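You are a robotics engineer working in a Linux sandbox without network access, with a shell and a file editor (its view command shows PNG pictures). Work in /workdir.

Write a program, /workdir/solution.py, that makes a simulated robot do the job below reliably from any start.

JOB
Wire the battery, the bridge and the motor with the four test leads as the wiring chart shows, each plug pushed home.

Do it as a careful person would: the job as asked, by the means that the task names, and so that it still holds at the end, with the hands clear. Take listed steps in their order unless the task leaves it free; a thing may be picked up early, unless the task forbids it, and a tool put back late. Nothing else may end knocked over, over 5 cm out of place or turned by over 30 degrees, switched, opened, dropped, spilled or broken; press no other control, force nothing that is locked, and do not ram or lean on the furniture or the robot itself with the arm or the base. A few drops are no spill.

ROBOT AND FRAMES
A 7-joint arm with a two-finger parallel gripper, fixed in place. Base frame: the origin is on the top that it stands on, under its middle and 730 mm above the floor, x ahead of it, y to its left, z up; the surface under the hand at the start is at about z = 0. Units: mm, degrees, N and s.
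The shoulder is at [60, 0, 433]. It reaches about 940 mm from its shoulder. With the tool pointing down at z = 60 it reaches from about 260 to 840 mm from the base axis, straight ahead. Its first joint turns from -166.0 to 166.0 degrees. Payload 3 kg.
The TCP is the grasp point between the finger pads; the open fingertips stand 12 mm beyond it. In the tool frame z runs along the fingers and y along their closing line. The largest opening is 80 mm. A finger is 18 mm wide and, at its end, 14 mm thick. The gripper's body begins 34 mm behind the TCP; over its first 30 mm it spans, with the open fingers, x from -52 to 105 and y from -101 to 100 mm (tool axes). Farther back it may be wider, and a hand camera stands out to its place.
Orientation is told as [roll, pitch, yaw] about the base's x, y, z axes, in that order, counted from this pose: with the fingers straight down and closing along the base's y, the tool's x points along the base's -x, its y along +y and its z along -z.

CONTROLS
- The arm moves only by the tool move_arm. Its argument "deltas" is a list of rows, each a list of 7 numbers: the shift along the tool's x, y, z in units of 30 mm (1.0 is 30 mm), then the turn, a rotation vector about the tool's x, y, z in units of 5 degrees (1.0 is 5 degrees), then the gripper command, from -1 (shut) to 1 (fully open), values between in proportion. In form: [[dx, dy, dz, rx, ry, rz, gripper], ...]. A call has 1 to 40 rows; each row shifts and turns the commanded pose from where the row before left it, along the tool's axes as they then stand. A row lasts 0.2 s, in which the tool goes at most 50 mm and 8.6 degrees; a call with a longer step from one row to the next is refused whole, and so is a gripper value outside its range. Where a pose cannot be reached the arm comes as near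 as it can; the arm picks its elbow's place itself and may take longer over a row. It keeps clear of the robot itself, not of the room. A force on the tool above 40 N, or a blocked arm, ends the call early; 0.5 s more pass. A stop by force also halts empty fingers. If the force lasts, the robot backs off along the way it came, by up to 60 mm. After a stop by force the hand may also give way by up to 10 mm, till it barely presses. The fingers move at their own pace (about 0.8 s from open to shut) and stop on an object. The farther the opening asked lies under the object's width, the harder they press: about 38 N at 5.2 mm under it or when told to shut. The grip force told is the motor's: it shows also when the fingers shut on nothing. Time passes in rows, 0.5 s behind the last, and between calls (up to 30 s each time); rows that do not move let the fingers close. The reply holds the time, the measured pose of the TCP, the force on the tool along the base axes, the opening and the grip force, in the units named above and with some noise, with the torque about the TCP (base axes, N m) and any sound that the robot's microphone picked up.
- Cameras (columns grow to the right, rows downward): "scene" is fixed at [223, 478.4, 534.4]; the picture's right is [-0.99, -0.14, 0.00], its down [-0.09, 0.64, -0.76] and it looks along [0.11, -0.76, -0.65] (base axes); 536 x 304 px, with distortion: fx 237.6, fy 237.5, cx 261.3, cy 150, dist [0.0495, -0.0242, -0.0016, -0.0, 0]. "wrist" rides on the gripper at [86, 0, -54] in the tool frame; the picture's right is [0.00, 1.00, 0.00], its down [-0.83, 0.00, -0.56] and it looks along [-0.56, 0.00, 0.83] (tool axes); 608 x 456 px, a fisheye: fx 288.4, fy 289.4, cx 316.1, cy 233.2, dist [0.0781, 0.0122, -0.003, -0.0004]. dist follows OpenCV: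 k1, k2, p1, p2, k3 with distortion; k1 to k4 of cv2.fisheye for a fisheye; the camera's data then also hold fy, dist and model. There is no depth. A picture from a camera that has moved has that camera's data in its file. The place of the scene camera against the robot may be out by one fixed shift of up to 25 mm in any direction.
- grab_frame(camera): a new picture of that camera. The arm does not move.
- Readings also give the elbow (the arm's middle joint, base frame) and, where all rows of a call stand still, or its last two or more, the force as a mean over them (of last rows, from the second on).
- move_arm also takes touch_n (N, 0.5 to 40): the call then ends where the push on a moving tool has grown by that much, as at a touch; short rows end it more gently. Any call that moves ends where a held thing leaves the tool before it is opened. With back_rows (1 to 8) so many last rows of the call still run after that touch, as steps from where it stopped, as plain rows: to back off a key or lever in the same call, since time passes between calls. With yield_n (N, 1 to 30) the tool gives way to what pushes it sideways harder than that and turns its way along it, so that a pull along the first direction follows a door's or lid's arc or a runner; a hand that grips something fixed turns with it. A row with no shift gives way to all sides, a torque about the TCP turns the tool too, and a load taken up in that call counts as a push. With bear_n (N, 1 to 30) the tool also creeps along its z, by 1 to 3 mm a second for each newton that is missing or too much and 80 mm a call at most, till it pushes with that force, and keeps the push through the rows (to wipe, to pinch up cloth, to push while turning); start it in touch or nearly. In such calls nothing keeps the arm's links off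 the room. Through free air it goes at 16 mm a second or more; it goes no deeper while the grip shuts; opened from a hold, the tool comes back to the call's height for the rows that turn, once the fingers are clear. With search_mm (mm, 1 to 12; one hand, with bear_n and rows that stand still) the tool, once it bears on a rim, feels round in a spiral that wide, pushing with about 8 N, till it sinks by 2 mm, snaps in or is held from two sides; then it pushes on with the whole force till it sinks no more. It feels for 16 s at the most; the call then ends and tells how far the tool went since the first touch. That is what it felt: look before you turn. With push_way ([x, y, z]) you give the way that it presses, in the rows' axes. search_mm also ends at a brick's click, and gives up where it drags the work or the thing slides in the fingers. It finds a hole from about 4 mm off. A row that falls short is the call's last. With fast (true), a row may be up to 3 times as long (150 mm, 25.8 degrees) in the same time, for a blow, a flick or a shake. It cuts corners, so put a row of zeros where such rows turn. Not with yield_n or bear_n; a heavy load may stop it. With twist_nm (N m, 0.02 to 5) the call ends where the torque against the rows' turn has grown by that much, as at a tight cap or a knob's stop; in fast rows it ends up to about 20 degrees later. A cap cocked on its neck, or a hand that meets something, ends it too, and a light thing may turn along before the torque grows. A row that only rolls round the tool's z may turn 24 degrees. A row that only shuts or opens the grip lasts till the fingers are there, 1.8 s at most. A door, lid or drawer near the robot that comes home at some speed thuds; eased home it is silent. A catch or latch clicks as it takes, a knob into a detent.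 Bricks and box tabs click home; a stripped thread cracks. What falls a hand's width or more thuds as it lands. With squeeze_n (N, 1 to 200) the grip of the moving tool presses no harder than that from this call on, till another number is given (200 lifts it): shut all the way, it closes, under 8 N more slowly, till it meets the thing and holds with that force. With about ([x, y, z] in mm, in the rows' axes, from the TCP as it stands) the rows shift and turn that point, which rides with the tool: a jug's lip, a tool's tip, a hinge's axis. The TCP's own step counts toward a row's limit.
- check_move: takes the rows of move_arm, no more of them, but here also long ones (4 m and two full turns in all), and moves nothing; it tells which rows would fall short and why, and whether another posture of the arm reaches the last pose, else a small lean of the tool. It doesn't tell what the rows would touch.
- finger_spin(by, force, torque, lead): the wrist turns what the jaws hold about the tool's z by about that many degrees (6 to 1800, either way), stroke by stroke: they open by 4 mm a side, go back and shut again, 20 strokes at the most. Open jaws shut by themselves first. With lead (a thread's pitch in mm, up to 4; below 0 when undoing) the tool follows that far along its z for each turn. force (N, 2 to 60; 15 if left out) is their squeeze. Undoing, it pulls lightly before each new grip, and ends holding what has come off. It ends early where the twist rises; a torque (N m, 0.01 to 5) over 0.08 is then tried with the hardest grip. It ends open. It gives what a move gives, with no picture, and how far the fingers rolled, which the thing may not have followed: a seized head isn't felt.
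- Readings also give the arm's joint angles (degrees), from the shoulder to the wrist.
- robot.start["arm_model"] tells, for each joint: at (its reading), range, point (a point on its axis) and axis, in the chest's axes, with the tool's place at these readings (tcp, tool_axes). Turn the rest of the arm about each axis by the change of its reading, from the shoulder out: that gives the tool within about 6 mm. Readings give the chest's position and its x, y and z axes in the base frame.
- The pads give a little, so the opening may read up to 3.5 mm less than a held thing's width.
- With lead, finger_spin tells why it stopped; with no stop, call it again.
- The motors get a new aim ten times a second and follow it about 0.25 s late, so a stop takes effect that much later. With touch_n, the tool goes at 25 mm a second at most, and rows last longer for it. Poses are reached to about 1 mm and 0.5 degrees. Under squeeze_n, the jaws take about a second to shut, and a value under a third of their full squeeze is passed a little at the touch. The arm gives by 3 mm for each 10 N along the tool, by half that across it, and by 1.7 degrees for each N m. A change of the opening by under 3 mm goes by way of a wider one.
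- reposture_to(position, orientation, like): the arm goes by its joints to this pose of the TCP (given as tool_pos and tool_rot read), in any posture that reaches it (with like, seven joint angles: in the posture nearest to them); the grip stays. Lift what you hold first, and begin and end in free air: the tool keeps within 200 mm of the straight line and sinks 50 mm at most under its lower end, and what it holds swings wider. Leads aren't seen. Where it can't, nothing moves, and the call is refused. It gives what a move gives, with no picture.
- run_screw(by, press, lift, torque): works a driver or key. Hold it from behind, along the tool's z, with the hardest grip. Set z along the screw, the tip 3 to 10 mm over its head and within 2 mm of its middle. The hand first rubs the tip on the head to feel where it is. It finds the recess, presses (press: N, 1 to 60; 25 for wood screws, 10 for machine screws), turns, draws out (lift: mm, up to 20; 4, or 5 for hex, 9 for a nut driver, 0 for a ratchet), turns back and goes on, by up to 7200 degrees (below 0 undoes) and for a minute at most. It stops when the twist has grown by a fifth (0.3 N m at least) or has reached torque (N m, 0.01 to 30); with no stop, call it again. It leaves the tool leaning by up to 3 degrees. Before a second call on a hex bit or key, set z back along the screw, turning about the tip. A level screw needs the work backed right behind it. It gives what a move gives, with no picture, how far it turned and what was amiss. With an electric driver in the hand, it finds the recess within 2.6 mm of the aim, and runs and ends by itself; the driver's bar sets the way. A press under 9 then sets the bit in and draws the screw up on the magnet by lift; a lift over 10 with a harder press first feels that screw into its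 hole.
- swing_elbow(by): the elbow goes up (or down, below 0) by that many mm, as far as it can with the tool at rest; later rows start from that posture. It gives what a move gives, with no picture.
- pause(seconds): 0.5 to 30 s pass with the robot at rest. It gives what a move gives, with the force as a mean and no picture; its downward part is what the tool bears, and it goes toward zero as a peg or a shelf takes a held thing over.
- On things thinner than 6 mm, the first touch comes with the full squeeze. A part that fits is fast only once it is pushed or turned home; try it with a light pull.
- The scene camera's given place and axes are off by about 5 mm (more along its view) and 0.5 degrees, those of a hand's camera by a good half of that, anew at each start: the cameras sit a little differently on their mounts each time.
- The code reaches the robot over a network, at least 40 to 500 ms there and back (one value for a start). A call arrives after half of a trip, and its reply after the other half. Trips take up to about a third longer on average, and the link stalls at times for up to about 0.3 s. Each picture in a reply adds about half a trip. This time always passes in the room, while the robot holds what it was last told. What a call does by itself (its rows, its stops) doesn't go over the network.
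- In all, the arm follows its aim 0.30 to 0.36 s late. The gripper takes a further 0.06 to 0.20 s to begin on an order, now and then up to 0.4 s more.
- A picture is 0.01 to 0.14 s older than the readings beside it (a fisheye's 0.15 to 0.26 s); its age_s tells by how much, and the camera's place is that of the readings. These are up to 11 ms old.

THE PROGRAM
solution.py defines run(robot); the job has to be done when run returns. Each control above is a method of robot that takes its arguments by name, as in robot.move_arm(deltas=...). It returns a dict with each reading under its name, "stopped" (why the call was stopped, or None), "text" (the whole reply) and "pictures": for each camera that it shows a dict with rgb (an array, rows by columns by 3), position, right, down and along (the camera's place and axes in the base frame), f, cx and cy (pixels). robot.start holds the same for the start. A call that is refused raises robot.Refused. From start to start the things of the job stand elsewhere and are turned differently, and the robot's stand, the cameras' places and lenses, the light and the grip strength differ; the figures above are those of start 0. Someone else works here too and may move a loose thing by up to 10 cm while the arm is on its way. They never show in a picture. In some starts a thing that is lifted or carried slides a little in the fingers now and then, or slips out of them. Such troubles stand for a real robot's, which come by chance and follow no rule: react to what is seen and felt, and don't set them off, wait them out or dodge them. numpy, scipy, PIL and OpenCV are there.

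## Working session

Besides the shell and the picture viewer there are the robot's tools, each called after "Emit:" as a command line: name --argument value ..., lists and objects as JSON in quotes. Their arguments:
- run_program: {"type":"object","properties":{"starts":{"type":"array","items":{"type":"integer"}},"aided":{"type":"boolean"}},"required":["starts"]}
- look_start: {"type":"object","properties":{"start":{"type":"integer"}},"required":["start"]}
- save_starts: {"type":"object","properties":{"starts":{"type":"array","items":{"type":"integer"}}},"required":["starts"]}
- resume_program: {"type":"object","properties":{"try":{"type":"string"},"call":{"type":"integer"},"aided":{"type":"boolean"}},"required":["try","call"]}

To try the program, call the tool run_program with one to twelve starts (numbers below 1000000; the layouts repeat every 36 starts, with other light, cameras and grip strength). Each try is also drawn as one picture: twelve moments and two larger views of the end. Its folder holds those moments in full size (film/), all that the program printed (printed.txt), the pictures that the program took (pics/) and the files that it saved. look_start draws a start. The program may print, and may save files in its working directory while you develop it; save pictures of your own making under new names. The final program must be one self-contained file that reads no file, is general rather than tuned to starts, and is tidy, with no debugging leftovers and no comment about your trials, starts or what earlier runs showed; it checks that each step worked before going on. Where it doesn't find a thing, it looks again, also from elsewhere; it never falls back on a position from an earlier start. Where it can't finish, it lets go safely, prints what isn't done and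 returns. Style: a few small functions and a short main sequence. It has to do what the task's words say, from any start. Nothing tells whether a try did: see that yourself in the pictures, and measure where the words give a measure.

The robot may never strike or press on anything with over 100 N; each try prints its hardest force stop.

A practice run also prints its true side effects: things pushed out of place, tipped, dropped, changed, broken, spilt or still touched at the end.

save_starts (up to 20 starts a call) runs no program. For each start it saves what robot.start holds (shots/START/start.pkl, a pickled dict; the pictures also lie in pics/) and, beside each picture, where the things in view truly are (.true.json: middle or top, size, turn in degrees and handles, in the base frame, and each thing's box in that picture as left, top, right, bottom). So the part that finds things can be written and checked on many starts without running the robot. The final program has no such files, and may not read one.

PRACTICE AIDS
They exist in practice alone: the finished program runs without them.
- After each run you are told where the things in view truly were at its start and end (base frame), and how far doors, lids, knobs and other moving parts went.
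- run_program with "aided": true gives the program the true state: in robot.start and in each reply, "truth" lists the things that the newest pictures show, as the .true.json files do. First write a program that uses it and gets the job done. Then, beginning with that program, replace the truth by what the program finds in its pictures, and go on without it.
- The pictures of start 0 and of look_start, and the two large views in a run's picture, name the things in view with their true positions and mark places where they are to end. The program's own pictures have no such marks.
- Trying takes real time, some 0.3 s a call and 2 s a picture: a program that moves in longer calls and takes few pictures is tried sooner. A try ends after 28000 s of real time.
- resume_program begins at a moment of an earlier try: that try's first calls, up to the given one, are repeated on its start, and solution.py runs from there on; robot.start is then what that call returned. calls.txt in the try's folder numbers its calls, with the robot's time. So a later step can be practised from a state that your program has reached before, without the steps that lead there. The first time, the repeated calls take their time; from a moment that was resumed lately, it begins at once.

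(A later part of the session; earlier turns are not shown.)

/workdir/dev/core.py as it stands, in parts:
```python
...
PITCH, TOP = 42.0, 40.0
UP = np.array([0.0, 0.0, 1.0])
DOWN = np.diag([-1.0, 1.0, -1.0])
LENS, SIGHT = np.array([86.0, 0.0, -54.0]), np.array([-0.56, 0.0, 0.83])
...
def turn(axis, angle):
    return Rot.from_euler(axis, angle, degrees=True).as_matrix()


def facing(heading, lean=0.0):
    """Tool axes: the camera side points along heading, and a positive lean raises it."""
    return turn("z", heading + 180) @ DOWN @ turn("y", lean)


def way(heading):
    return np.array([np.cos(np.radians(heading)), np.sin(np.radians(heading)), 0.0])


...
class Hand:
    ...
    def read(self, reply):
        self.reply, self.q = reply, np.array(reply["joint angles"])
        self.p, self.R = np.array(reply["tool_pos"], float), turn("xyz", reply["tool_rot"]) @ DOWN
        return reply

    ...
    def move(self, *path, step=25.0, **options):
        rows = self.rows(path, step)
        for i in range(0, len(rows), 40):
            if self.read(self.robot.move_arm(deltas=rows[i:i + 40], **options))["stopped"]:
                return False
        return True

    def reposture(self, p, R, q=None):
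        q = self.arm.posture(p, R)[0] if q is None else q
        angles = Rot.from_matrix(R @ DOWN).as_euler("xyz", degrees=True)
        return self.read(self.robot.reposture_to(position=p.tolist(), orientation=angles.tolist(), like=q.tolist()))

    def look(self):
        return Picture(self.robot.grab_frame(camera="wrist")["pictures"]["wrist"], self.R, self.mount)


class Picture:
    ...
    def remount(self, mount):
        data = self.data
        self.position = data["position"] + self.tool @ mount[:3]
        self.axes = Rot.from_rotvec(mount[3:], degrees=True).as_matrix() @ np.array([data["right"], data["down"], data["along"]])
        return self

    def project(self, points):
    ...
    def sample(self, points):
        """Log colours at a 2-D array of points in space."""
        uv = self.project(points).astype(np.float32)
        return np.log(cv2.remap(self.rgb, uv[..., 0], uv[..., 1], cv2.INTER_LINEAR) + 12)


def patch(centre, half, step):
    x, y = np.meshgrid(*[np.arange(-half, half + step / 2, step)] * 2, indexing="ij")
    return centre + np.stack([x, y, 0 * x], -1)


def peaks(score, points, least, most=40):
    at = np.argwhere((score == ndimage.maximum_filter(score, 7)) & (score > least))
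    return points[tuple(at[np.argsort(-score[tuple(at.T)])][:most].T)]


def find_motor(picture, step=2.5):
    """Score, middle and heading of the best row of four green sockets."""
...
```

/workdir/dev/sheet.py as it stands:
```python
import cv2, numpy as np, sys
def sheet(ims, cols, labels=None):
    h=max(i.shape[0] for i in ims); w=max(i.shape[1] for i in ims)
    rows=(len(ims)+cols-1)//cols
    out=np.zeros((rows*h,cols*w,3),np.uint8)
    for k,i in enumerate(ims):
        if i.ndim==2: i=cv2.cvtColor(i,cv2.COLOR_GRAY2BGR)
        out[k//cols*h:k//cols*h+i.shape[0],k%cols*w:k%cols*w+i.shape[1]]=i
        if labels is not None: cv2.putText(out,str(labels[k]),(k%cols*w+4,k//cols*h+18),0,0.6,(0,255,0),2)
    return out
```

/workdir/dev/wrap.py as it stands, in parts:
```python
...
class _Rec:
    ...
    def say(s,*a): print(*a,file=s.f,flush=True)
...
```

Emit:
run_program --starts '[9,7,2]'

```text
start 9: the program ran to its end; ended at 30 s after 17 calls; force stops 0; side effects: none; picture: runs/007_start9/film.png
truly, at the start (base frame, mm): red test lead middle [328.0, 64.0, 2.0]; red test plug middle [436.0, 6.0, 6.0], turned -108.0 degrees; red test plug middle [449.0, 46.0, 6.0], turned -108.0 degrees; black test lead middle [256.0, 131.0, 3.0]; black test plug middle [367.0, 84.0, 6.0], turned -108.0 degrees; black test plug middle [380.0, 124.0, 6.0], turned -108.0 degrees; blue test lead middle [651.0, 103.0, 2.0]; blue test plug middle [565.0, 16.0, 6.0], turned 125.0 degrees; blue test plug middle [541.0, 51.0, 6.0], turned 125.0 degrees; yellow test lead middle [690.0, 160.0, 3.0]; yellow test plug middle [586.0, 121.0, 6.0], turned 120.0 degrees; yellow test plug middle [565.0, 157.0, 6.0], turned 120.0 degrees; wiring chart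 middle [490.0, 404.0, 133.0], turned 0.0 degrees
truly, at the end (base frame, mm): red test lead middle [328.0, 64.0, 2.0]; red test plug middle [436.0, 6.0, 6.0], turned -108.0 degrees; red test plug middle [449.0, 46.0, 6.0], turned -108.0 degrees; black test lead middle [256.0, 131.0, 3.0]; black test plug middle [367.0, 84.0, 6.0], turned -108.0 degrees; black test plug middle [380.0, 124.0, 6.0], turned -108.0 degrees; blue test lead middle [651.0, 103.0, 2.0]; blue test plug middle [565.0, 16.0, 6.0], turned 125.0 degrees; blue test plug middle [541.0, 51.0, 6.0], turned 125.0 degrees; yellow test lead middle [690.0, 160.0, 3.0]; yellow test plug middle [586.0, 121.0, 6.0], turned 120.0 degrees; yellow test plug middle [565.0, 157.0, 6.0], turned 120.0 degrees; wiring chart middle [490.0, 404.0, 133.0], turned 0.0 degrees

start 7: the program crashed; ended at 4 s after 2 calls; force stops 0; side effects: none; picture: runs/007_start7/film.png
truly, at the start (base frame, mm): red test lead middle [-23.0, 256.0, 3.0]; red test plug middle [81.0, 325.0, 6.0], turned -44.0 degrees; red test plug middle [49.0, 352.0, 6.0], turned -47.0 degrees; black test lead middle [30.0, 343.0, 2.0]; black test plug middle [106.0, 442.0, 6.0], turned -24.0 degrees; black test plug middle [65.0, 457.0, 6.0], turned -33.0 degrees; blue test lead middle [341.0, 665.0, 4.0]; blue test plug middle [339.0, 543.0, 6.0], turned 169.0 degrees; blue test plug middle [298.0, 550.0, 6.0], turned 169.0 degrees; yellow test lead middle [308.0, 607.0, 2.0]; yellow test plug middle [193.0, 564.0, 6.0], turned 101.0 degrees; yellow test plug middle [185.0, 606.0, 6.0], turned 101.0 degrees; wiring chart middle [-56.0, 759.0, 133.0], turned 45.0 degrees
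truly, at the end (base frame, mm): red test lead middle [-23.0, 256.0, 3.0]; red test plug middle [81.0, 325.0, 6.0], turned -44.0 degrees; red test plug middle [49.0, 352.0, 6.0], turned -47.0 degrees; black test lead middle [30.0, 343.0, 2.0]; black test plug middle [106.0, 442.0, 6.0], turned -24.0 degrees; black test plug middle [65.0, 457.0, 6.0], turned -33.0 degrees; blue test lead middle [341.0, 665.0, 4.0]; blue test plug middle [339.0, 543.0, 6.0], turned 169.0 degrees; blue test plug middle [298.0, 550.0, 6.0], turned 169.0 degrees; yellow test lead middle [308.0, 607.0, 2.0]; yellow test plug middle [193.0, 564.0, 6.0], turned 101.0 degrees; yellow test plug middle [185.0, 606.0, 6.0], turned 101.0 degrees; wiring chart middle [-56.0, 759.0, 133.0], turned 45.0 degrees
Traceback (most recent call last):
  File "solution.py", line 202, in run
    try: _run(r)
         ~~~~^^^
  File "solution.py", line 180, in run
    hand.reposture(p,R); hand.look()
    ~~~~~~~~~~~~~~^^^^^
  File "solution.py", line 111, in reposture
    return self.read(self.robot.reposture_to(position=p.tolist(), orientation=angles.tolist(), like=q.tolist()))
                     ~~~~~~~~~~~~~~~~~~~~~~~^^^^^^^^^^^^^^^^^^^^^^^^^^^^^^^^^^^^^^^^^^^^^^^^^^^^^^^^^^^^^^^^^^^
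  File "solution.py", line 189, in call
    try: r=getattr(s.r,n)(**k)
           ~~~~~~~~~~~~~~^^^^^
Refused: it found no way there; nothing moved

start 2: the program ran to its end; ended at 24 s after 17 calls; force stops 0; side effects: none; picture: runs/007_start2/film.png
truly, at the start (base frame, mm): red test lead middle [269.0, -238.0, 2.0]; red test plug middle [383.0, -282.0, 6.0], turned -102.0 degrees; red test plug middle [391.0, -241.0, 6.0], turned -102.0 degrees; black test lead middle [274.0, -19.0, 2.0]; black test plug middle [347.0, -118.0, 6.0], turned -134.0 degrees; black test plug middle [376.0, -88.0, 6.0], turned -134.0 degrees; blue test lead middle [469.0, -456.0, 2.0]; blue test plug middle [421.0, -344.0, 6.0], turned 13.0 degrees; blue test plug middle [462.0, -334.0, 6.0], turned 13.0 degrees; yellow test lead middle [538.0, -305.0, 2.0]; yellow test plug middle [441.0, -230.0, 6.0], turned 43.0 degrees; yellow test plug middle [471.0, -201.0, 6.0], turned 43.0 degrees; wiring chart middle [681.0, -33.0, 133.0], turned -48.0 degrees
truly, at the end (base frame, mm): red test lead middle [269.0, -238.0, 2.0]; red test plug middle [383.0, -282.0, 6.0], turned -102.0 degrees; red test plug middle [391.0, -241.0, 6.0], turned -102.0 degrees; black test lead middle [274.0, -19.0, 2.0]; black test plug middle [347.0, -118.0, 6.0], turned -134.0 degrees; black test plug middle [376.0, -88.0, 6.0], turned -134.0 degrees; blue test lead middle [469.0, -456.0, 2.0]; blue test plug middle [421.0, -344.0, 6.0], turned 13.0 degrees; blue test plug middle [462.0, -334.0, 6.0], turned 13.0 degrees; yellow test lead middle [538.0, -305.0, 2.0]; yellow test plug middle [441.0, -230.0, 6.0], turned 43.0 degrees; yellow test plug middle [471.0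, -201.0, 6.0], turned 43.0 degrees; wiring chart middle [681.0, -33.0, 133.0], turned -48.0 degrees
```

```bash
cd /workdir/dev; cat ../runs/007_start7/trace.txt; grep -v grab ../runs/007_start9/trace.txt | cut -c1-150 | grep repo; cat > rd.py <<'E'
import pickle, numpy as np, cv2
from core import *
from sheet import sheet
def load(run): return pickle.load(open(f'/workdir/runs/{run}/log.pkl','rb'))
def shots(run,mount=np.zeros(6)):
    out=[]
    for i,(n,k,r) in enumerate(load(run)):
        if 'tool_pos' in r: last=r
        if n=='grab_frame' and 'wrist' in r['pictures']:
            p=Picture(r['pictures']['wrist'],turn('xyz',last['tool_rot'])@DOWN,mount); p.tcp=np.array(last['tool_pos']); p.i=i; p.truth=r.get('truth'); p.width=last['width']; out.append(p)
    return out
def bgr(p,g=0.75): return (255*(p.rgb[...,::-1]/255)**g).astype(np.uint8)
def show(L,g=0.75): return (255*((np.exp(L[...,::-1])-12).clip(0,255)/255)**g).astype(np.uint8)
E
python3 -c "
from rd import *
cv2.imwrite('a.png',sheet([cv2.resize(bgr(p),None,fx=.75,fy=.75,interpolation=cv2.INTER_AREA) for p in shots('007_start2')],4))
"
```

```text
0.24283743 [202.95227279 777.95227279  40.        ] 44.99999999999999
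1 3.9 move13  [28.5,497.7,378.9] [0.0,0.1,0.1] F[0.9,-0.3,-0.1] w80.2/0 q[-7,-86,71,126,76,102,45]  {'out of reach, approached as far as the arm can': "row 11 (row 11: the arm would meet the robot's body; short by 36.0 mm and 0.0 degrees)"}
(array([ 8.79816367e+01,  1.32076271e+01, -6.69069168e-02,  1.20743411e+02,
       -1.30434679e+01,  5.70755061e+01, -3.89095959e+01]), np.float64(0.011816936588370661))
reposture_to REFUSED it found no way there; nothing moved
real 4.475872993469238
2 6.8 repo  [444.9,137.8,296.8] [0.1,15.1,90.3] F[0.3,0.6,-0.1] w80.0/0 q[25,-8,-1,149,-19,47,-52]  
4 10.5 repo  [255.8,205.8,176.7] [-0.1,0.0,120.2] F[-0.5,-0.4,-0.7] w80.0/0 q[108,-7,-74,174,-39,10,-48]  
6 14.4 repo  [444.2,202.4,201.6] [0.0,0.2,-179.9] F[0.3,-0.1,0.1] w80.0/0 q[31,8,-3,150,1,22,-153]  
8 17.4 repo  [444.5,155.2,154.1] [0.0,-20.0,89.8] F[0.6,0.5,-0.6] w80.0/0 q[16,16,8,149,66,18,-130]  
10 21.3 repo  [444.3,183.3,177.0] [0.1,34.1,90.2] F[0.3,0.1,-0.2] w80.0/0 q[35,19,-1,136,-36,52,-27]  
12 24.0 repo  [445.2,202.5,201.9] [0.1,0.0,-0.1] F[0.3,0.5,0.1] w80.0/0 q[30,8,-2,150,1,22,27]  
14 27.0 repo  [666.0,209.8,167.9] [0.0,0.2,59.9] F[1.4,0.1,-0.6] w80.0/0 q[19,38,0,106,-1,37,-40]  
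16 29.3 repo  [484.0,244.4,110.6] [0.0,0.1,89.8] F[0.5,-0.1,-1.2] w80.0/0 q[29,29,0,136,-2,14,-59]  
```

View /workdir/dev/a.png

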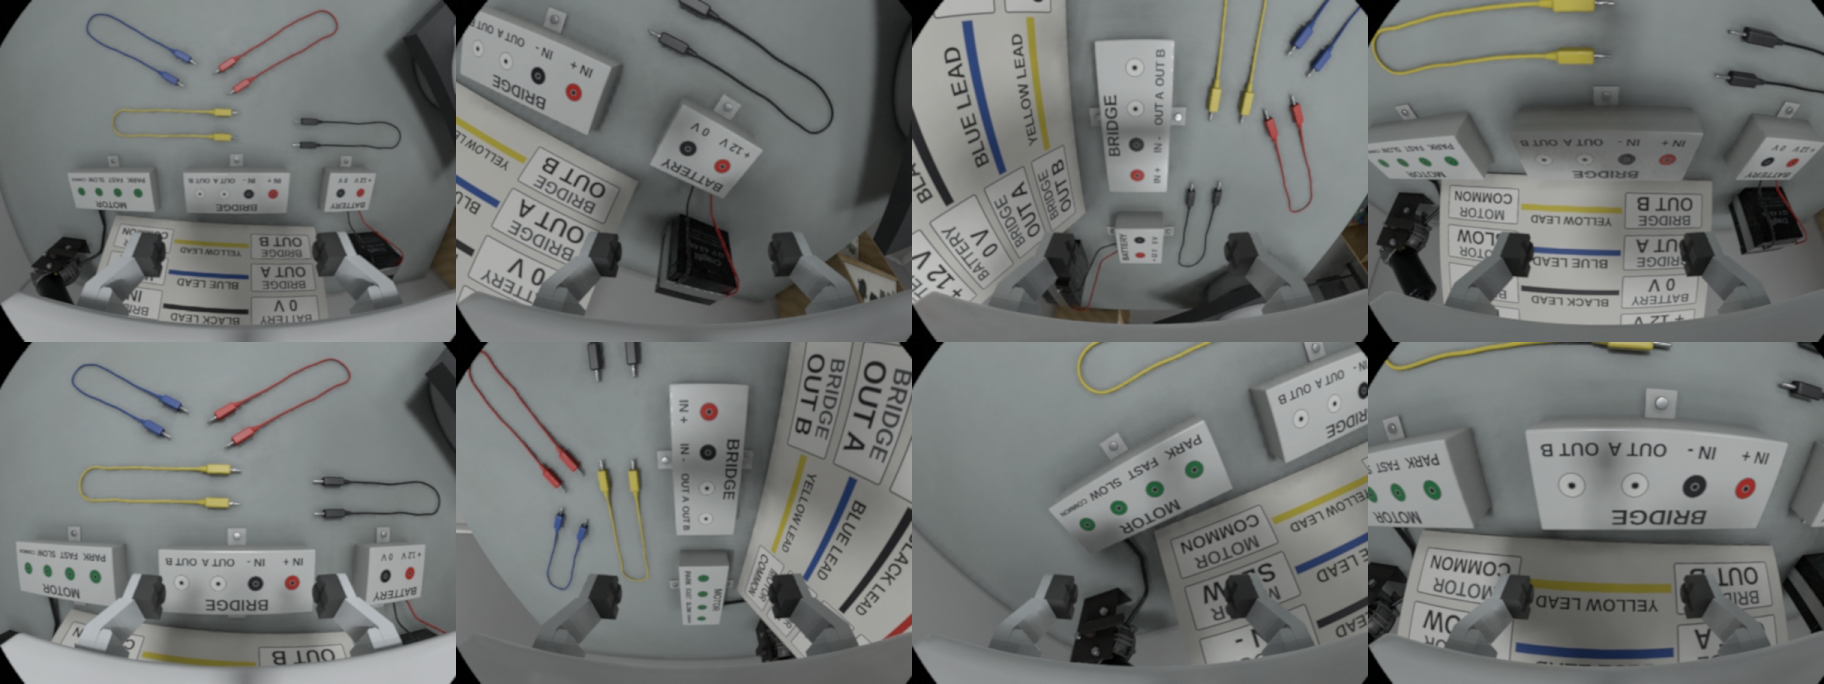

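```bash
cd /workdir/dev; cat >> core.py <<'E'


def find_sockets(picture, motor, heading, step=1.5):
    """Rough places of the ten sockets, from the battery's +12 V to the motor's COMMON."""
    along = way(heading)
    points = patch(motor - 300 * along, 400, step)
    view = picture.sample(points)
    r, g, b = np.moveaxis(cv2.GaussianBlur(view, (0, 0), 4 / step) - cv2.GaussianBlur(view, (0, 0), 12 / step), -1, 0)
    dark = -(r + g + b) / 3 - 2 * np.abs(r - g)
    pairs = []
    for red in peaks(np.minimum(r - g, -b), points, 0.04):
        x, y, _ = turn("z", -heading) @ (red - motor)
        v = ndimage.map_coordinates(dark, ((red + np.outer([0.5, 1, 1.5], along * PITCH) - points[0, 0])[:, :2] / step).T, order=1)
        if abs(y) < 30 and x < -150 and v[1] - max(v[0], v[2], 0) > 0.03:
            pairs.append((x, red))
    if len(pairs) != 2:
        return None
    (_, battery), (_, bridge) = sorted(pairs, key=lambda pair: pair[0])
    return np.array([first + along * PITCH * k for first, n in ((battery, 2), (bridge, 4), (motor - 1.5 * PITCH * along, 4)) for k in range(n)])


def spot_socket(picture, guess, white, reach, step=0.4):
    """The pixel of a socket's middle: its coloured collar, or the dark hole of a white one."""
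    points = patch(guess, reach + 13, step)
    grey = picture.sample(points).mean(-1)
    radius, soft = (2.2, 1.2) if white else (8.5, 1.2)
    offsets = patch(np.zeros(3), 12, step)
    r = np.linalg.norm(offsets, axis=-1) + 1e-9
    edge = (r - radius) * np.exp(-((r - radius) / soft) ** 2 / 2) / np.maximum(r, 1)
    sector = (np.arctan2(offsets[..., 1], offsets[..., 0]) // (np.pi / 3)).astype(int)
    parts = []
    for k in range(-3, 3):
        outer, inner = (edge * (sector == k)).clip(0), (-edge * (sector == k)).clip(0)
        parts.append(cv2.filter2D(grey, -1, (outer / outer.sum() - inner / inner.sum()).astype(np.float32)))
    score = np.where(np.abs(points - guess).max(-1) <= reach, np.mean(parts, 0), 0)
    i, j = np.unravel_index(score.argmax(), score.shape)
    if np.min(parts, 0)[i, j] < max(0.03, 0.45 * score[i, j]) or score[i - 1:i + 2, j - 1:j + 2].min() == 0:
        return None
    shift = [(a - c) / (2 * (a - 2 * b + c)) for a, b, c in (score[i - 1:i + 2, j], score[i, j - 1:j + 2])]
    return picture.project(points[i, j] + step * np.array([*shift, 0]))


def calibrate(pictures, sockets):
    """Fit the sockets' places and the hand camera's mounting to all pictures at once."""
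    x = np.r_[np.zeros(6), sockets[:, :2].ravel(), TOP, TOP]
    white = np.isin(np.arange(10), (4, 5))

    def places(x):
        return np.c_[x[6:26].reshape(10, 2), np.where(white, x[27], x[26])]

    def misses(x):
        fitted = np.array([picture.remount(x[:6]).project(places(x)) for picture in pictures])
        gaps = np.linalg.norm(np.diff(places(x)[:, :2], axis=0), axis=1)[[0, 2, 3, 4, 6, 7, 8]]
        return np.r_[np.concatenate([(fitted[n, k] - uv) / 0.3 for n, k, uv in seen]), x[:3] / 4, x[3:6] / 0.4, (gaps - PITCH) / 0.2, (x[26:] - TOP) / 5]

    for reach in (12, 3):
        seen = [(n, k, spot_socket(picture.remount(x[:6]), place, white[k], reach))
                for n, picture in enumerate(pictures) for k, place in enumerate(places(x))
                if np.linalg.norm(place - picture.position) < (330 if white[k] else 420)]
        seen = [sight for sight in seen if sight[2] is not None]
        fit = least_squares(misses, x, loss="cauchy", f_scale=2)
        x = fit.x
    return x[:6], places(x), fit, seen
E
cat > t1.py <<'E'
from rd import *
import sys,time
np.set_printoptions(precision=2,suppress=True,linewidth=160)
for run in sys.argv[1:]:
    P=shots(run); t=time.time()
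    sc,m,h=find_motor(P[0]); s=find_sockets(P[0],m,h)
    mount,S,fit,seen=calibrate(P,s)
    print(run,mount,time.time()-t); print(((S-S[0])@turn('z',h)).T,S[0]); 
    r=fit.fun[:2*len(seen)].reshape(-1,2)*0.3
    print(len(seen),'rms',np.sqrt((r**2).mean()),np.median(np.abs(r)),'sd',np.sqrt(np.diag(np.linalg.inv(fit.jac.T@fit.jac)))[[0,1,2,3,4,5,6,7,24,25,26,27]])
    for n in range(len(P)): print(n,' '.join(f'{k}:{a[0]:.1f},{a[1]:.1f}' for (m_,k,_),a in zip(seen,r) if m_==n))
E
python3 t1.py 007_start9 007_start2
```

```text
007_start9 [ 1.08  1.96  0.08  0.13 -0.14  0.17] 2.6509273052215576
[[  0.    42.03 168.1  210.11 252.03 294.03 408.33 450.38 492.47 534.53]
 [  0.     0.02   0.07   0.08   0.28   0.26   0.21   0.27   0.16   0.15]
 [  0.     0.     0.     0.     0.26   0.26   0.     0.     0.     0.  ]] [222.13 232.77  40.15]
55 rms 0.29431164297724177 0.1130702742487415 sd [0.18 0.14 0.22 0.05 0.03 0.02 0.2  0.2  0.22 0.22 0.19 0.23]
0 1:0.2,-0.1 2:0.3,0.0 3:0.3,0.0 6:0.4,0.3
1 0:0.2,0.1 1:0.2,0.1 2:-0.0,0.1 3:-0.1,0.0 4:-0.1,0.0 5:-0.2,0.0
2 0:0.2,-0.2 1:0.1,-0.1 2:-0.1,-0.0 3:-0.2,0.1 4:-0.4,-0.0 5:-0.4,0.0
3 0:0.0,0.5 1:0.0,0.4 2:0.0,0.2 3:0.2,0.3 4:0.3,0.2 5:0.3,0.1 6:0.1,-0.0 7:0.1,-0.0 8:-0.1,-0.2 9:-0.0,-0.2
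4 0:-0.5,-0.0 1:-0.5,0.0 2:-0.3,-0.0 3:-0.2,-0.0 4:-0.1,-0.0 5:0.1,-0.1 6:0.1,0.1 7:0.1,0.2 8:0.1,0.1 9:0.1,0.0
5 2:0.1,0.3 3:0.1,0.3 4:0.0,0.2 5:-0.0,0.0 6:-0.1,-0.2 7:0.0,-0.3 8:-0.0,-0.3
6 4:-0.0,-0.0 5:-0.1,-0.0 6:-0.2,0.2 7:-0.0,0.3 8:0.0,0.1 9:0.1,-0.0
7 2:0.3,-0.5 3:0.1,-0.7 4:-0.0,-0.8 5:-0.1,-1.1 6:-0.3,-1.3 7:-0.3,-1.2
007_start2 [ 3.42 -1.7  -4.72  0.07 -0.28 -0.04] 2.4072177410125732
[[  0.    42.06 168.29 210.3  252.18 294.17 408.5  450.52 492.61 534.65]
 [  0.    -0.03  -0.14  -0.16  -0.15  -0.22  -0.56  -0.63  -0.66  -0.71]
 [  0.     0.     0.     0.     0.47   0.47   0.     0.     0.     0.  ]] [357.19  43.66  40.2 ]
55 rms 0.35838673243924213 0.17186128909501974 sd [0.15 0.18 0.23 0.04 0.03 0.02 0.19 0.22 0.26 0.22 0.18 0.24]
0 1:0.4,-0.0 2:0.4,0.0 3:0.4,0.0 6:0.3,-0.1
1 0:0.0,-0.1 1:0.0,-0.1 2:-0.2,-0.1 3:-0.3,-0.1 4:-0.4,-0.1 5:-0.5,-0.1
2 0:0.2,0.3 1:0.3,0.4 2:0.1,0.2 3:0.0,0.2 4:0.1,0.3 5:0.1,0.4
3 0:-0.6,0.1 1:-0.5,0.1 2:-0.3,0.2 3:-0.0,0.1 4:0.2,0.1 5:0.2,0.1 6:0.1,-0.2 7:-0.1,-0.4 8:-0.1,-0.3 9:-0.2,-0.3
4 0:0.0,0.0 1:0.1,0.1 2:0.2,0.1 3:0.2,0.1 4:0.2,0.1 5:0.3,0.0 6:0.1,-0.1 7:0.2,-0.1 8:0.1,-0.1 9:0.0,-0.1
5 2:0.1,-0.3 3:0.1,-0.2 4:0.1,-0.2 5:0.0,-0.2 6:0.0,-0.2 7:-0.1,-0.2 8:-0.0,-0.1
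6 4:-0.3,0.2 5:-0.2,0.2 6:-0.1,0.2 7:0.1,0.2 8:0.2,0.3 9:0.3,0.2
7 2:-1.6,-0.5 3:-1.4,-0.4 4:-1.1,-0.2 5:-1.0,-0.1 6:-1.1,0.1 7:-1.1,0.2
```

```bash
cd /workdir; cat > dev/e2.py <<'E'

def settle(hand,p,R,tol=0.4,n=4):
    for i in range(n):
        if np.linalg.norm(hand.p-p)<tol: break
        hand.move((p,R))
def grip(hand,w,**k):
    hand.opening=w; hand.read(hand.robot.move_arm(deltas=[[0,0,0,0,0,0,w/40-1]]*2,**k))
def run(robot):
    hand=Hand(robot)
    sc,m,h=max((find_motor(Picture(d)) for d in robot.start['pictures'].values()),key=lambda f:f[0])
    T=lambda x,y,z: m*[1,1,0]+turn('z',h)@[x,y,z]
    hand.move((hand.p*[1,1,0]+380*UP,hand.R),(T(-240,-150,380),hand.R),step=40)
    P=[]
    for x,y,hd,lean,d in [(-240,-60,-90,15,350),(-300,-40,0,0,260),(-240,0,-90,-20,230),(-240,-100,-90,34,230),(-180,-40,-180,0,260)]:
        R=facing(h+hd,lean); p=T(x,y,TOP)-R@(LENS+SIGHT*d)
        hand.reposture(p,R); P.append(hand.look())
    sc,m,h=find_motor(P[0]); hand.mount,S,_,_=calibrate(P,find_sockets(P[0],m,h)); say(hand.mount,S)
    def scene(): robot.grab_frame(camera='scene')
    for colour,k,psi in (('red',2,-70),('red',0,-55),('black',3,-70),('black',1,-55)):
        R=facing(h-90,15); hand.reposture(T(-280,-120,280),R)
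        tr=[t for t in robot.grab_frame(camera='wrist')['truth'] if t['name']==colour+' test plug']; say(tr)
        t=min(tr,key=lambda t:(t['centre'][2]>20,-t['centre'][1])); hd=t['yaw']+90
        c=np.array(t['centre'])*[1,1,0]-5*way(hd); R=facing(hd)
        hand.opening=30
        hand.reposture(c+120*UP,R); hand.move((c+40*UP,R)); hand.look(); hand.move((c+18*UP,R)); hand.move((c+13.5*UP,R)); grip(hand,0); hand.look()
        st=S[k]*[1,1,0]+170*way(h+psi); R=facing(h+psi)
        hand.move((c+60*UP,hand.R),(st+60*UP,R),(st+20*UP,R)); hand.move((st+13.5*UP,R)); hand.look(); scene()
        grip(hand,17); R=facing(h+psi,45); st=st-2*way(h+psi)
        hand.move((st+18*UP,facing(h+psi,10)),(st+18*UP,R)); settle(hand,st+16*UP,R); hand.look(); z=hand.p[2]; grip(hand,0); hand.look(); scene()
        tip=R.T@(34*way(h+psi)+(6-z)*UP)
        R2=facing(h+psi,-45); over=S[k]-R2@tip
        hand.move((st+100*UP,R),((st+100*UP)*.5+(over+40*UP)*.5,facing(h+psi,0)),(over+40*UP,R2)); hand.look(); scene()
        settle(hand,over+4*UP,R2); hand.look()
        for i in range(7):
            hand.move((hand.p*[0,0,1]+over*[1,1,0]-3*UP,R2),step=1.5,touch_n=15)
            if hand.reply['wrist_force'][2]>15: break
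        hand.look(); scene()
        grip(hand,22); hand.move((hand.p-R2[:,2]*50,R2)); hand.look(); hand.move((hand.p+120*UP,R2)); scene()
    R=facing(h-90,15); hand.reposture(T(-280,-120,280),R); hand.look()
E
cat dev/core.py dev/e2.py dev/wrap.py > solution.py
```

```text
(no output)
```

Emit:
run_program --starts '[6]' --aided true

```text
start 6: the program ran to its end; ended at 224 s after 183 calls; force stops 9, the hardest at 63 N; side effects: none; picture: runs/008_start6/film.png
truly, at the start (base frame, mm): red test lead middle [259.0, 233.0, 2.0]; red test plug middle [357.0, 159.0, 6.0], turned -117.0 degrees; red test plug middle [376.0, 197.0, 6.0], turned -117.0 degrees; black test lead middle [248.0, 304.0, 4.0]; black test plug middle [358.0, 258.0, 6.0], turned -109.0 degrees; black test plug middle [371.0, 297.0, 6.0], turned -109.0 degrees; blue test lead middle [689.0, 137.0, 2.0]; blue test plug middle [567.0, 131.0, 6.0], turned 83.0 degrees; blue test plug middle [572.0, 173.0, 6.0], turned 83.0 degrees; yellow test lead middle [601.0, 199.0, 2.0]; yellow test plug middle [476.0, 215.0, 6.0], turned 61.0 degrees; yellow test plug middle [496.0, 252.0, 6.0], turned 61.0 degrees; wiring chart middle [464.0, 573.0, 133.0], turned 1.0 degrees
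truly, at the end (base frame, mm): red test lead middle [286.0, 379.0, 58.0]; red test plug middle [222.0, 383.0, 53.0], turned -147.0 degrees; red test plug middle [390.0, 383.0, 53.0], turned -164.0 degrees; black test lead middle [257.0, 314.0, 3.0]; black test plug middle [370.0, 293.0, 6.0], turned -111.0 degrees; black test plug middle [375.0, 310.0, 6.0], turned -106.0 degrees; blue test lead middle [689.0, 137.0, 2.0]; blue test plug middle [567.0, 131.0, 6.0], turned 83.0 degrees; blue test plug middle [572.0, 173.0, 6.0], turned 83.0 degrees; yellow test lead middle [602.0, 196.0, 6.0]; yellow test plug middle [478.0, 200.0, 7.0], turned 64.0 degrees; yellow test plug middle [496.0, 252.0, 6.0], turned 61.0 degrees; wiring chart middle [464.0, 573.0, 133.0], turned 1.0 degrees
```

```bash
cd /workdir/dev; sed -n '23,75p' ../runs/008_start6/trace.txt | grep -v "grab\|^\[" | cut -c1-200; tail -1 ../runs/008_start6/trace.txt; python3 -c "
from rd import *
L=load('008_start6')
ims=[];lab=[]
for i,(n,k,r) in enumerate(L):
    if n=='grab_frame' and 12<i<62:
        c=list(r['pictures'].values())[0]['rgb'][...,::-1]
        ims.append(cv2.resize(c,(456,342),interpolation=cv2.INTER_AREA) if c.shape[0]>400 else cv2.resize(c[:200,150:417],(456,342),interpolation=cv2.INTER_CUBIC)); lab.append(i)
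cv2.imwrite('a.png',(255*(sheet(ims,4,lab)/255)**.75).astype(np.uint8))
"
```

```text
14 26.6 repo  [371.8,199.2,119.9] [0.2,0.2,153.3] F[0.7,0.1,-0.4] w79.8/0 q[15,20,9,156,-37,6,-93]  
15 28.2 move4  [371.1,200.3,39.3] [-0.1,-0.3,152.7] F[-0.5,-0.4,0.1] w29.9/0 q[32,37,-8,148,-43,-7,-84]  
17 29.7 move1  [372.6,198.1,18.2] [-0.1,0.1,153.1] F[-0.2,-0.2,0.3] w29.9/0 q[35,42,-10,146,-42,-10,-84]  
18 30.7 move1  [371.0,199.9,13.4] [-0.1,0.1,153.2] F[-1.0,0.8,0.5] w29.9/0 q[36,43,-11,146,-42,-11,-84]  
19 32.1 move2  [371.1,199.9,13.3] [-0.1,0.1,152.7] F[0.0,0.0,0.8] w11.4/35 q[36,43,-11,146,-42,-11,-84]  {'mean force': [0.14, 0.01, 0.03]}
21 35.6 move12  [441.9,222.8,19.6] [0.0,-0.1,109.1] F[-0.4,-0.4,2.5] w11.4/35 q[25,43,0,137,-23,0,-60]  
22 36.6 move1  [443.4,222.7,15.5] [-0.3,-0.2,108.5] F[-3.6,0.8,6.9] w11.4/35 q[26,43,0,136,-23,0,-60]  
25 39.7 move2  [443.1,222.6,16.6] [-0.4,-0.2,108.5] F[-1.7,0.7,1.0] w17.1/0 q[26,43,0,137,-23,0,-60]  {'mean force': [-0.49, 0.08, 0.83]}
26 42.1 move8  [445.8,222.2,15.8] [1.0,45.3,108.7] F[0.6,-0.3,0.1] w17.2/0 q[72,54,-27,122,-26,36,-34]  
27 43.1 move1  [442.4,222.9,15.6] [-0.3,45.0,108.2] F[0.2,-0.5,0.1] w17.1/0 q[73,54,-28,124,-26,35,-32]  
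28 44.1 move1  [443.0,224.2,16.8] [-0.3,44.9,108.2] F[0.6,0.3,0.8] w17.1/0 q[73,54,-28,124,-26,35,-32]  
29 45.1 move1  [443.9,224.0,15.5] [0.2,45.3,109.1] F[0.0,-0.1,-0.9] w17.1/0 q[73,54,-28,123,-27,36,-33]  
30 46.2 move1  [443.5,223.6,16.3] [0.7,44.9,108.9] F[0.0,0.4,0.3] w17.1/0 q[73,54,-27,123,-26,36,-33]  
32 47.8 move2  [443.5,223.4,16.4] [0.1,44.6,108.6] F[0.1,0.5,0.8] w10.7/35 q[73,54,-28,124,-26,35,-33]  {'mean force': [0.18, 0.15, 0.18]}
35 53.4 move20  [393.2,374.2,114.5] [0.3,-44.9,108.3] F[0.0,0.3,0.2] w10.7/35 q[-24,60,54,140,3,0,-99]  
38 55.1 move2  [392.1,374.2,81.4] [-0.4,-45.4,108.5] F[-1.0,0.5,8.9] w10.7/34 q[-22,65,51,137,1,-2,-101]  
39 56.1 move1  [393.2,373.7,78.9] [0.2,-45.1,108.3] F[0.0,2.2,9.0] w10.7/36 q[-22,65,50,137,1,-1,-101]  
40 57.1 move1  [393.2,373.6,78.5] [0.2,-44.8,108.5] F[-0.9,0.3,9.8] w10.7/35 q[-22,65,50,137,1,-1,-101]  
42 58.8 move3 {'touch_n': 15} [393.4,373.2,76.0] [0.0,-45.2,108.8] F[-1.3,0.7,11.1] w10.7/35 q[-22,66,50,137,1,-1,-101]  {'heard': 'snap'}
43 60.2 move3 {'touch_n': 15} [393.8,373.1,75.9] [-0.5,-45.1,108.8] F[-5.4,0.0,21.8] w10.7/34 q[-22,66,50,137,1,-2,-101]  
46 62.5 move2  [393.8,373.0,75.9] [-0.5,-45.0,108.9] F[0.0,0.2,0.4] w21.8/0 q[-22,66,50,137,1,-2,-101]  {'mean force': [-0.14, -0.15, 0.6]}
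47 63.7 move2  [405.7,339.6,104.9] [0.0,-44.6,108.0] F[0.5,-0.3,-0.3] w21.8/0 q[-29,60,53,141,0,2,-100]  
49 65.8 move5  [404.8,339.2,224.4] [0.4,-44.9,108.1] F[-0.6,-0.4,-0.5] w21.8/0 q[-44,47,71,148,3,12,-91]  
51 69.6 repo  [414.0,274.1,280.0] [-0.1,15.0,88.4] F[-0.1,-0.2,-0.5] w21.8/0 q[36,2,5,139,-15,50,-37]  
53 72.7 repo  [370.3,144.6,119.9] [0.1,0.0,101.8] F[0.5,0.2,-0.3] w21.8/0 q[46,19,-10,159,50,4,-114]  
54 74.3 move4  [369.9,145.1,39.5] [-0.2,0.0,102.4] F[0.1,0.7,-0.3] w29.8/0 q[17,39,18,150,57,-13,-128]  
56 75.7 move1  [369.2,144.9,18.4] [0.0,0.0,101.9] F[1.1,-0.4,-0.2] w29.8/0 q[14,44,20,148,54,-17,-127]  
57 76.7 move1  [370.4,144.1,13.3] [0.1,0.0,101.9] F[0.4,0.7,0.6] w29.8/0 q[14,45,20,147,54,-17,-127]  
58 78.1 move2  [370.6,144.1,13.4] [0.1,0.0,101.9] F[-0.2,-0.1,0.1] w11.3/35 q[14,45,20,147,54,-17,-127]  {'mean force': [0.2, 0.04, 0.21]}
60 80.9 move9  [314.4,242.9,18.9] [0.1,0.1,123.5] F[0.1,-0.1,0.0] w11.3/35 q[36,43,17,146,56,-14,-130]  
61 81.9 move1  [316.8,240.1,14.4] [0.1,0.1,123.6] F[0.3,-0.1,-0.6] w11.3/35 q[35,44,17,146,55,-15,-131]  
real 360.22360396385193
```

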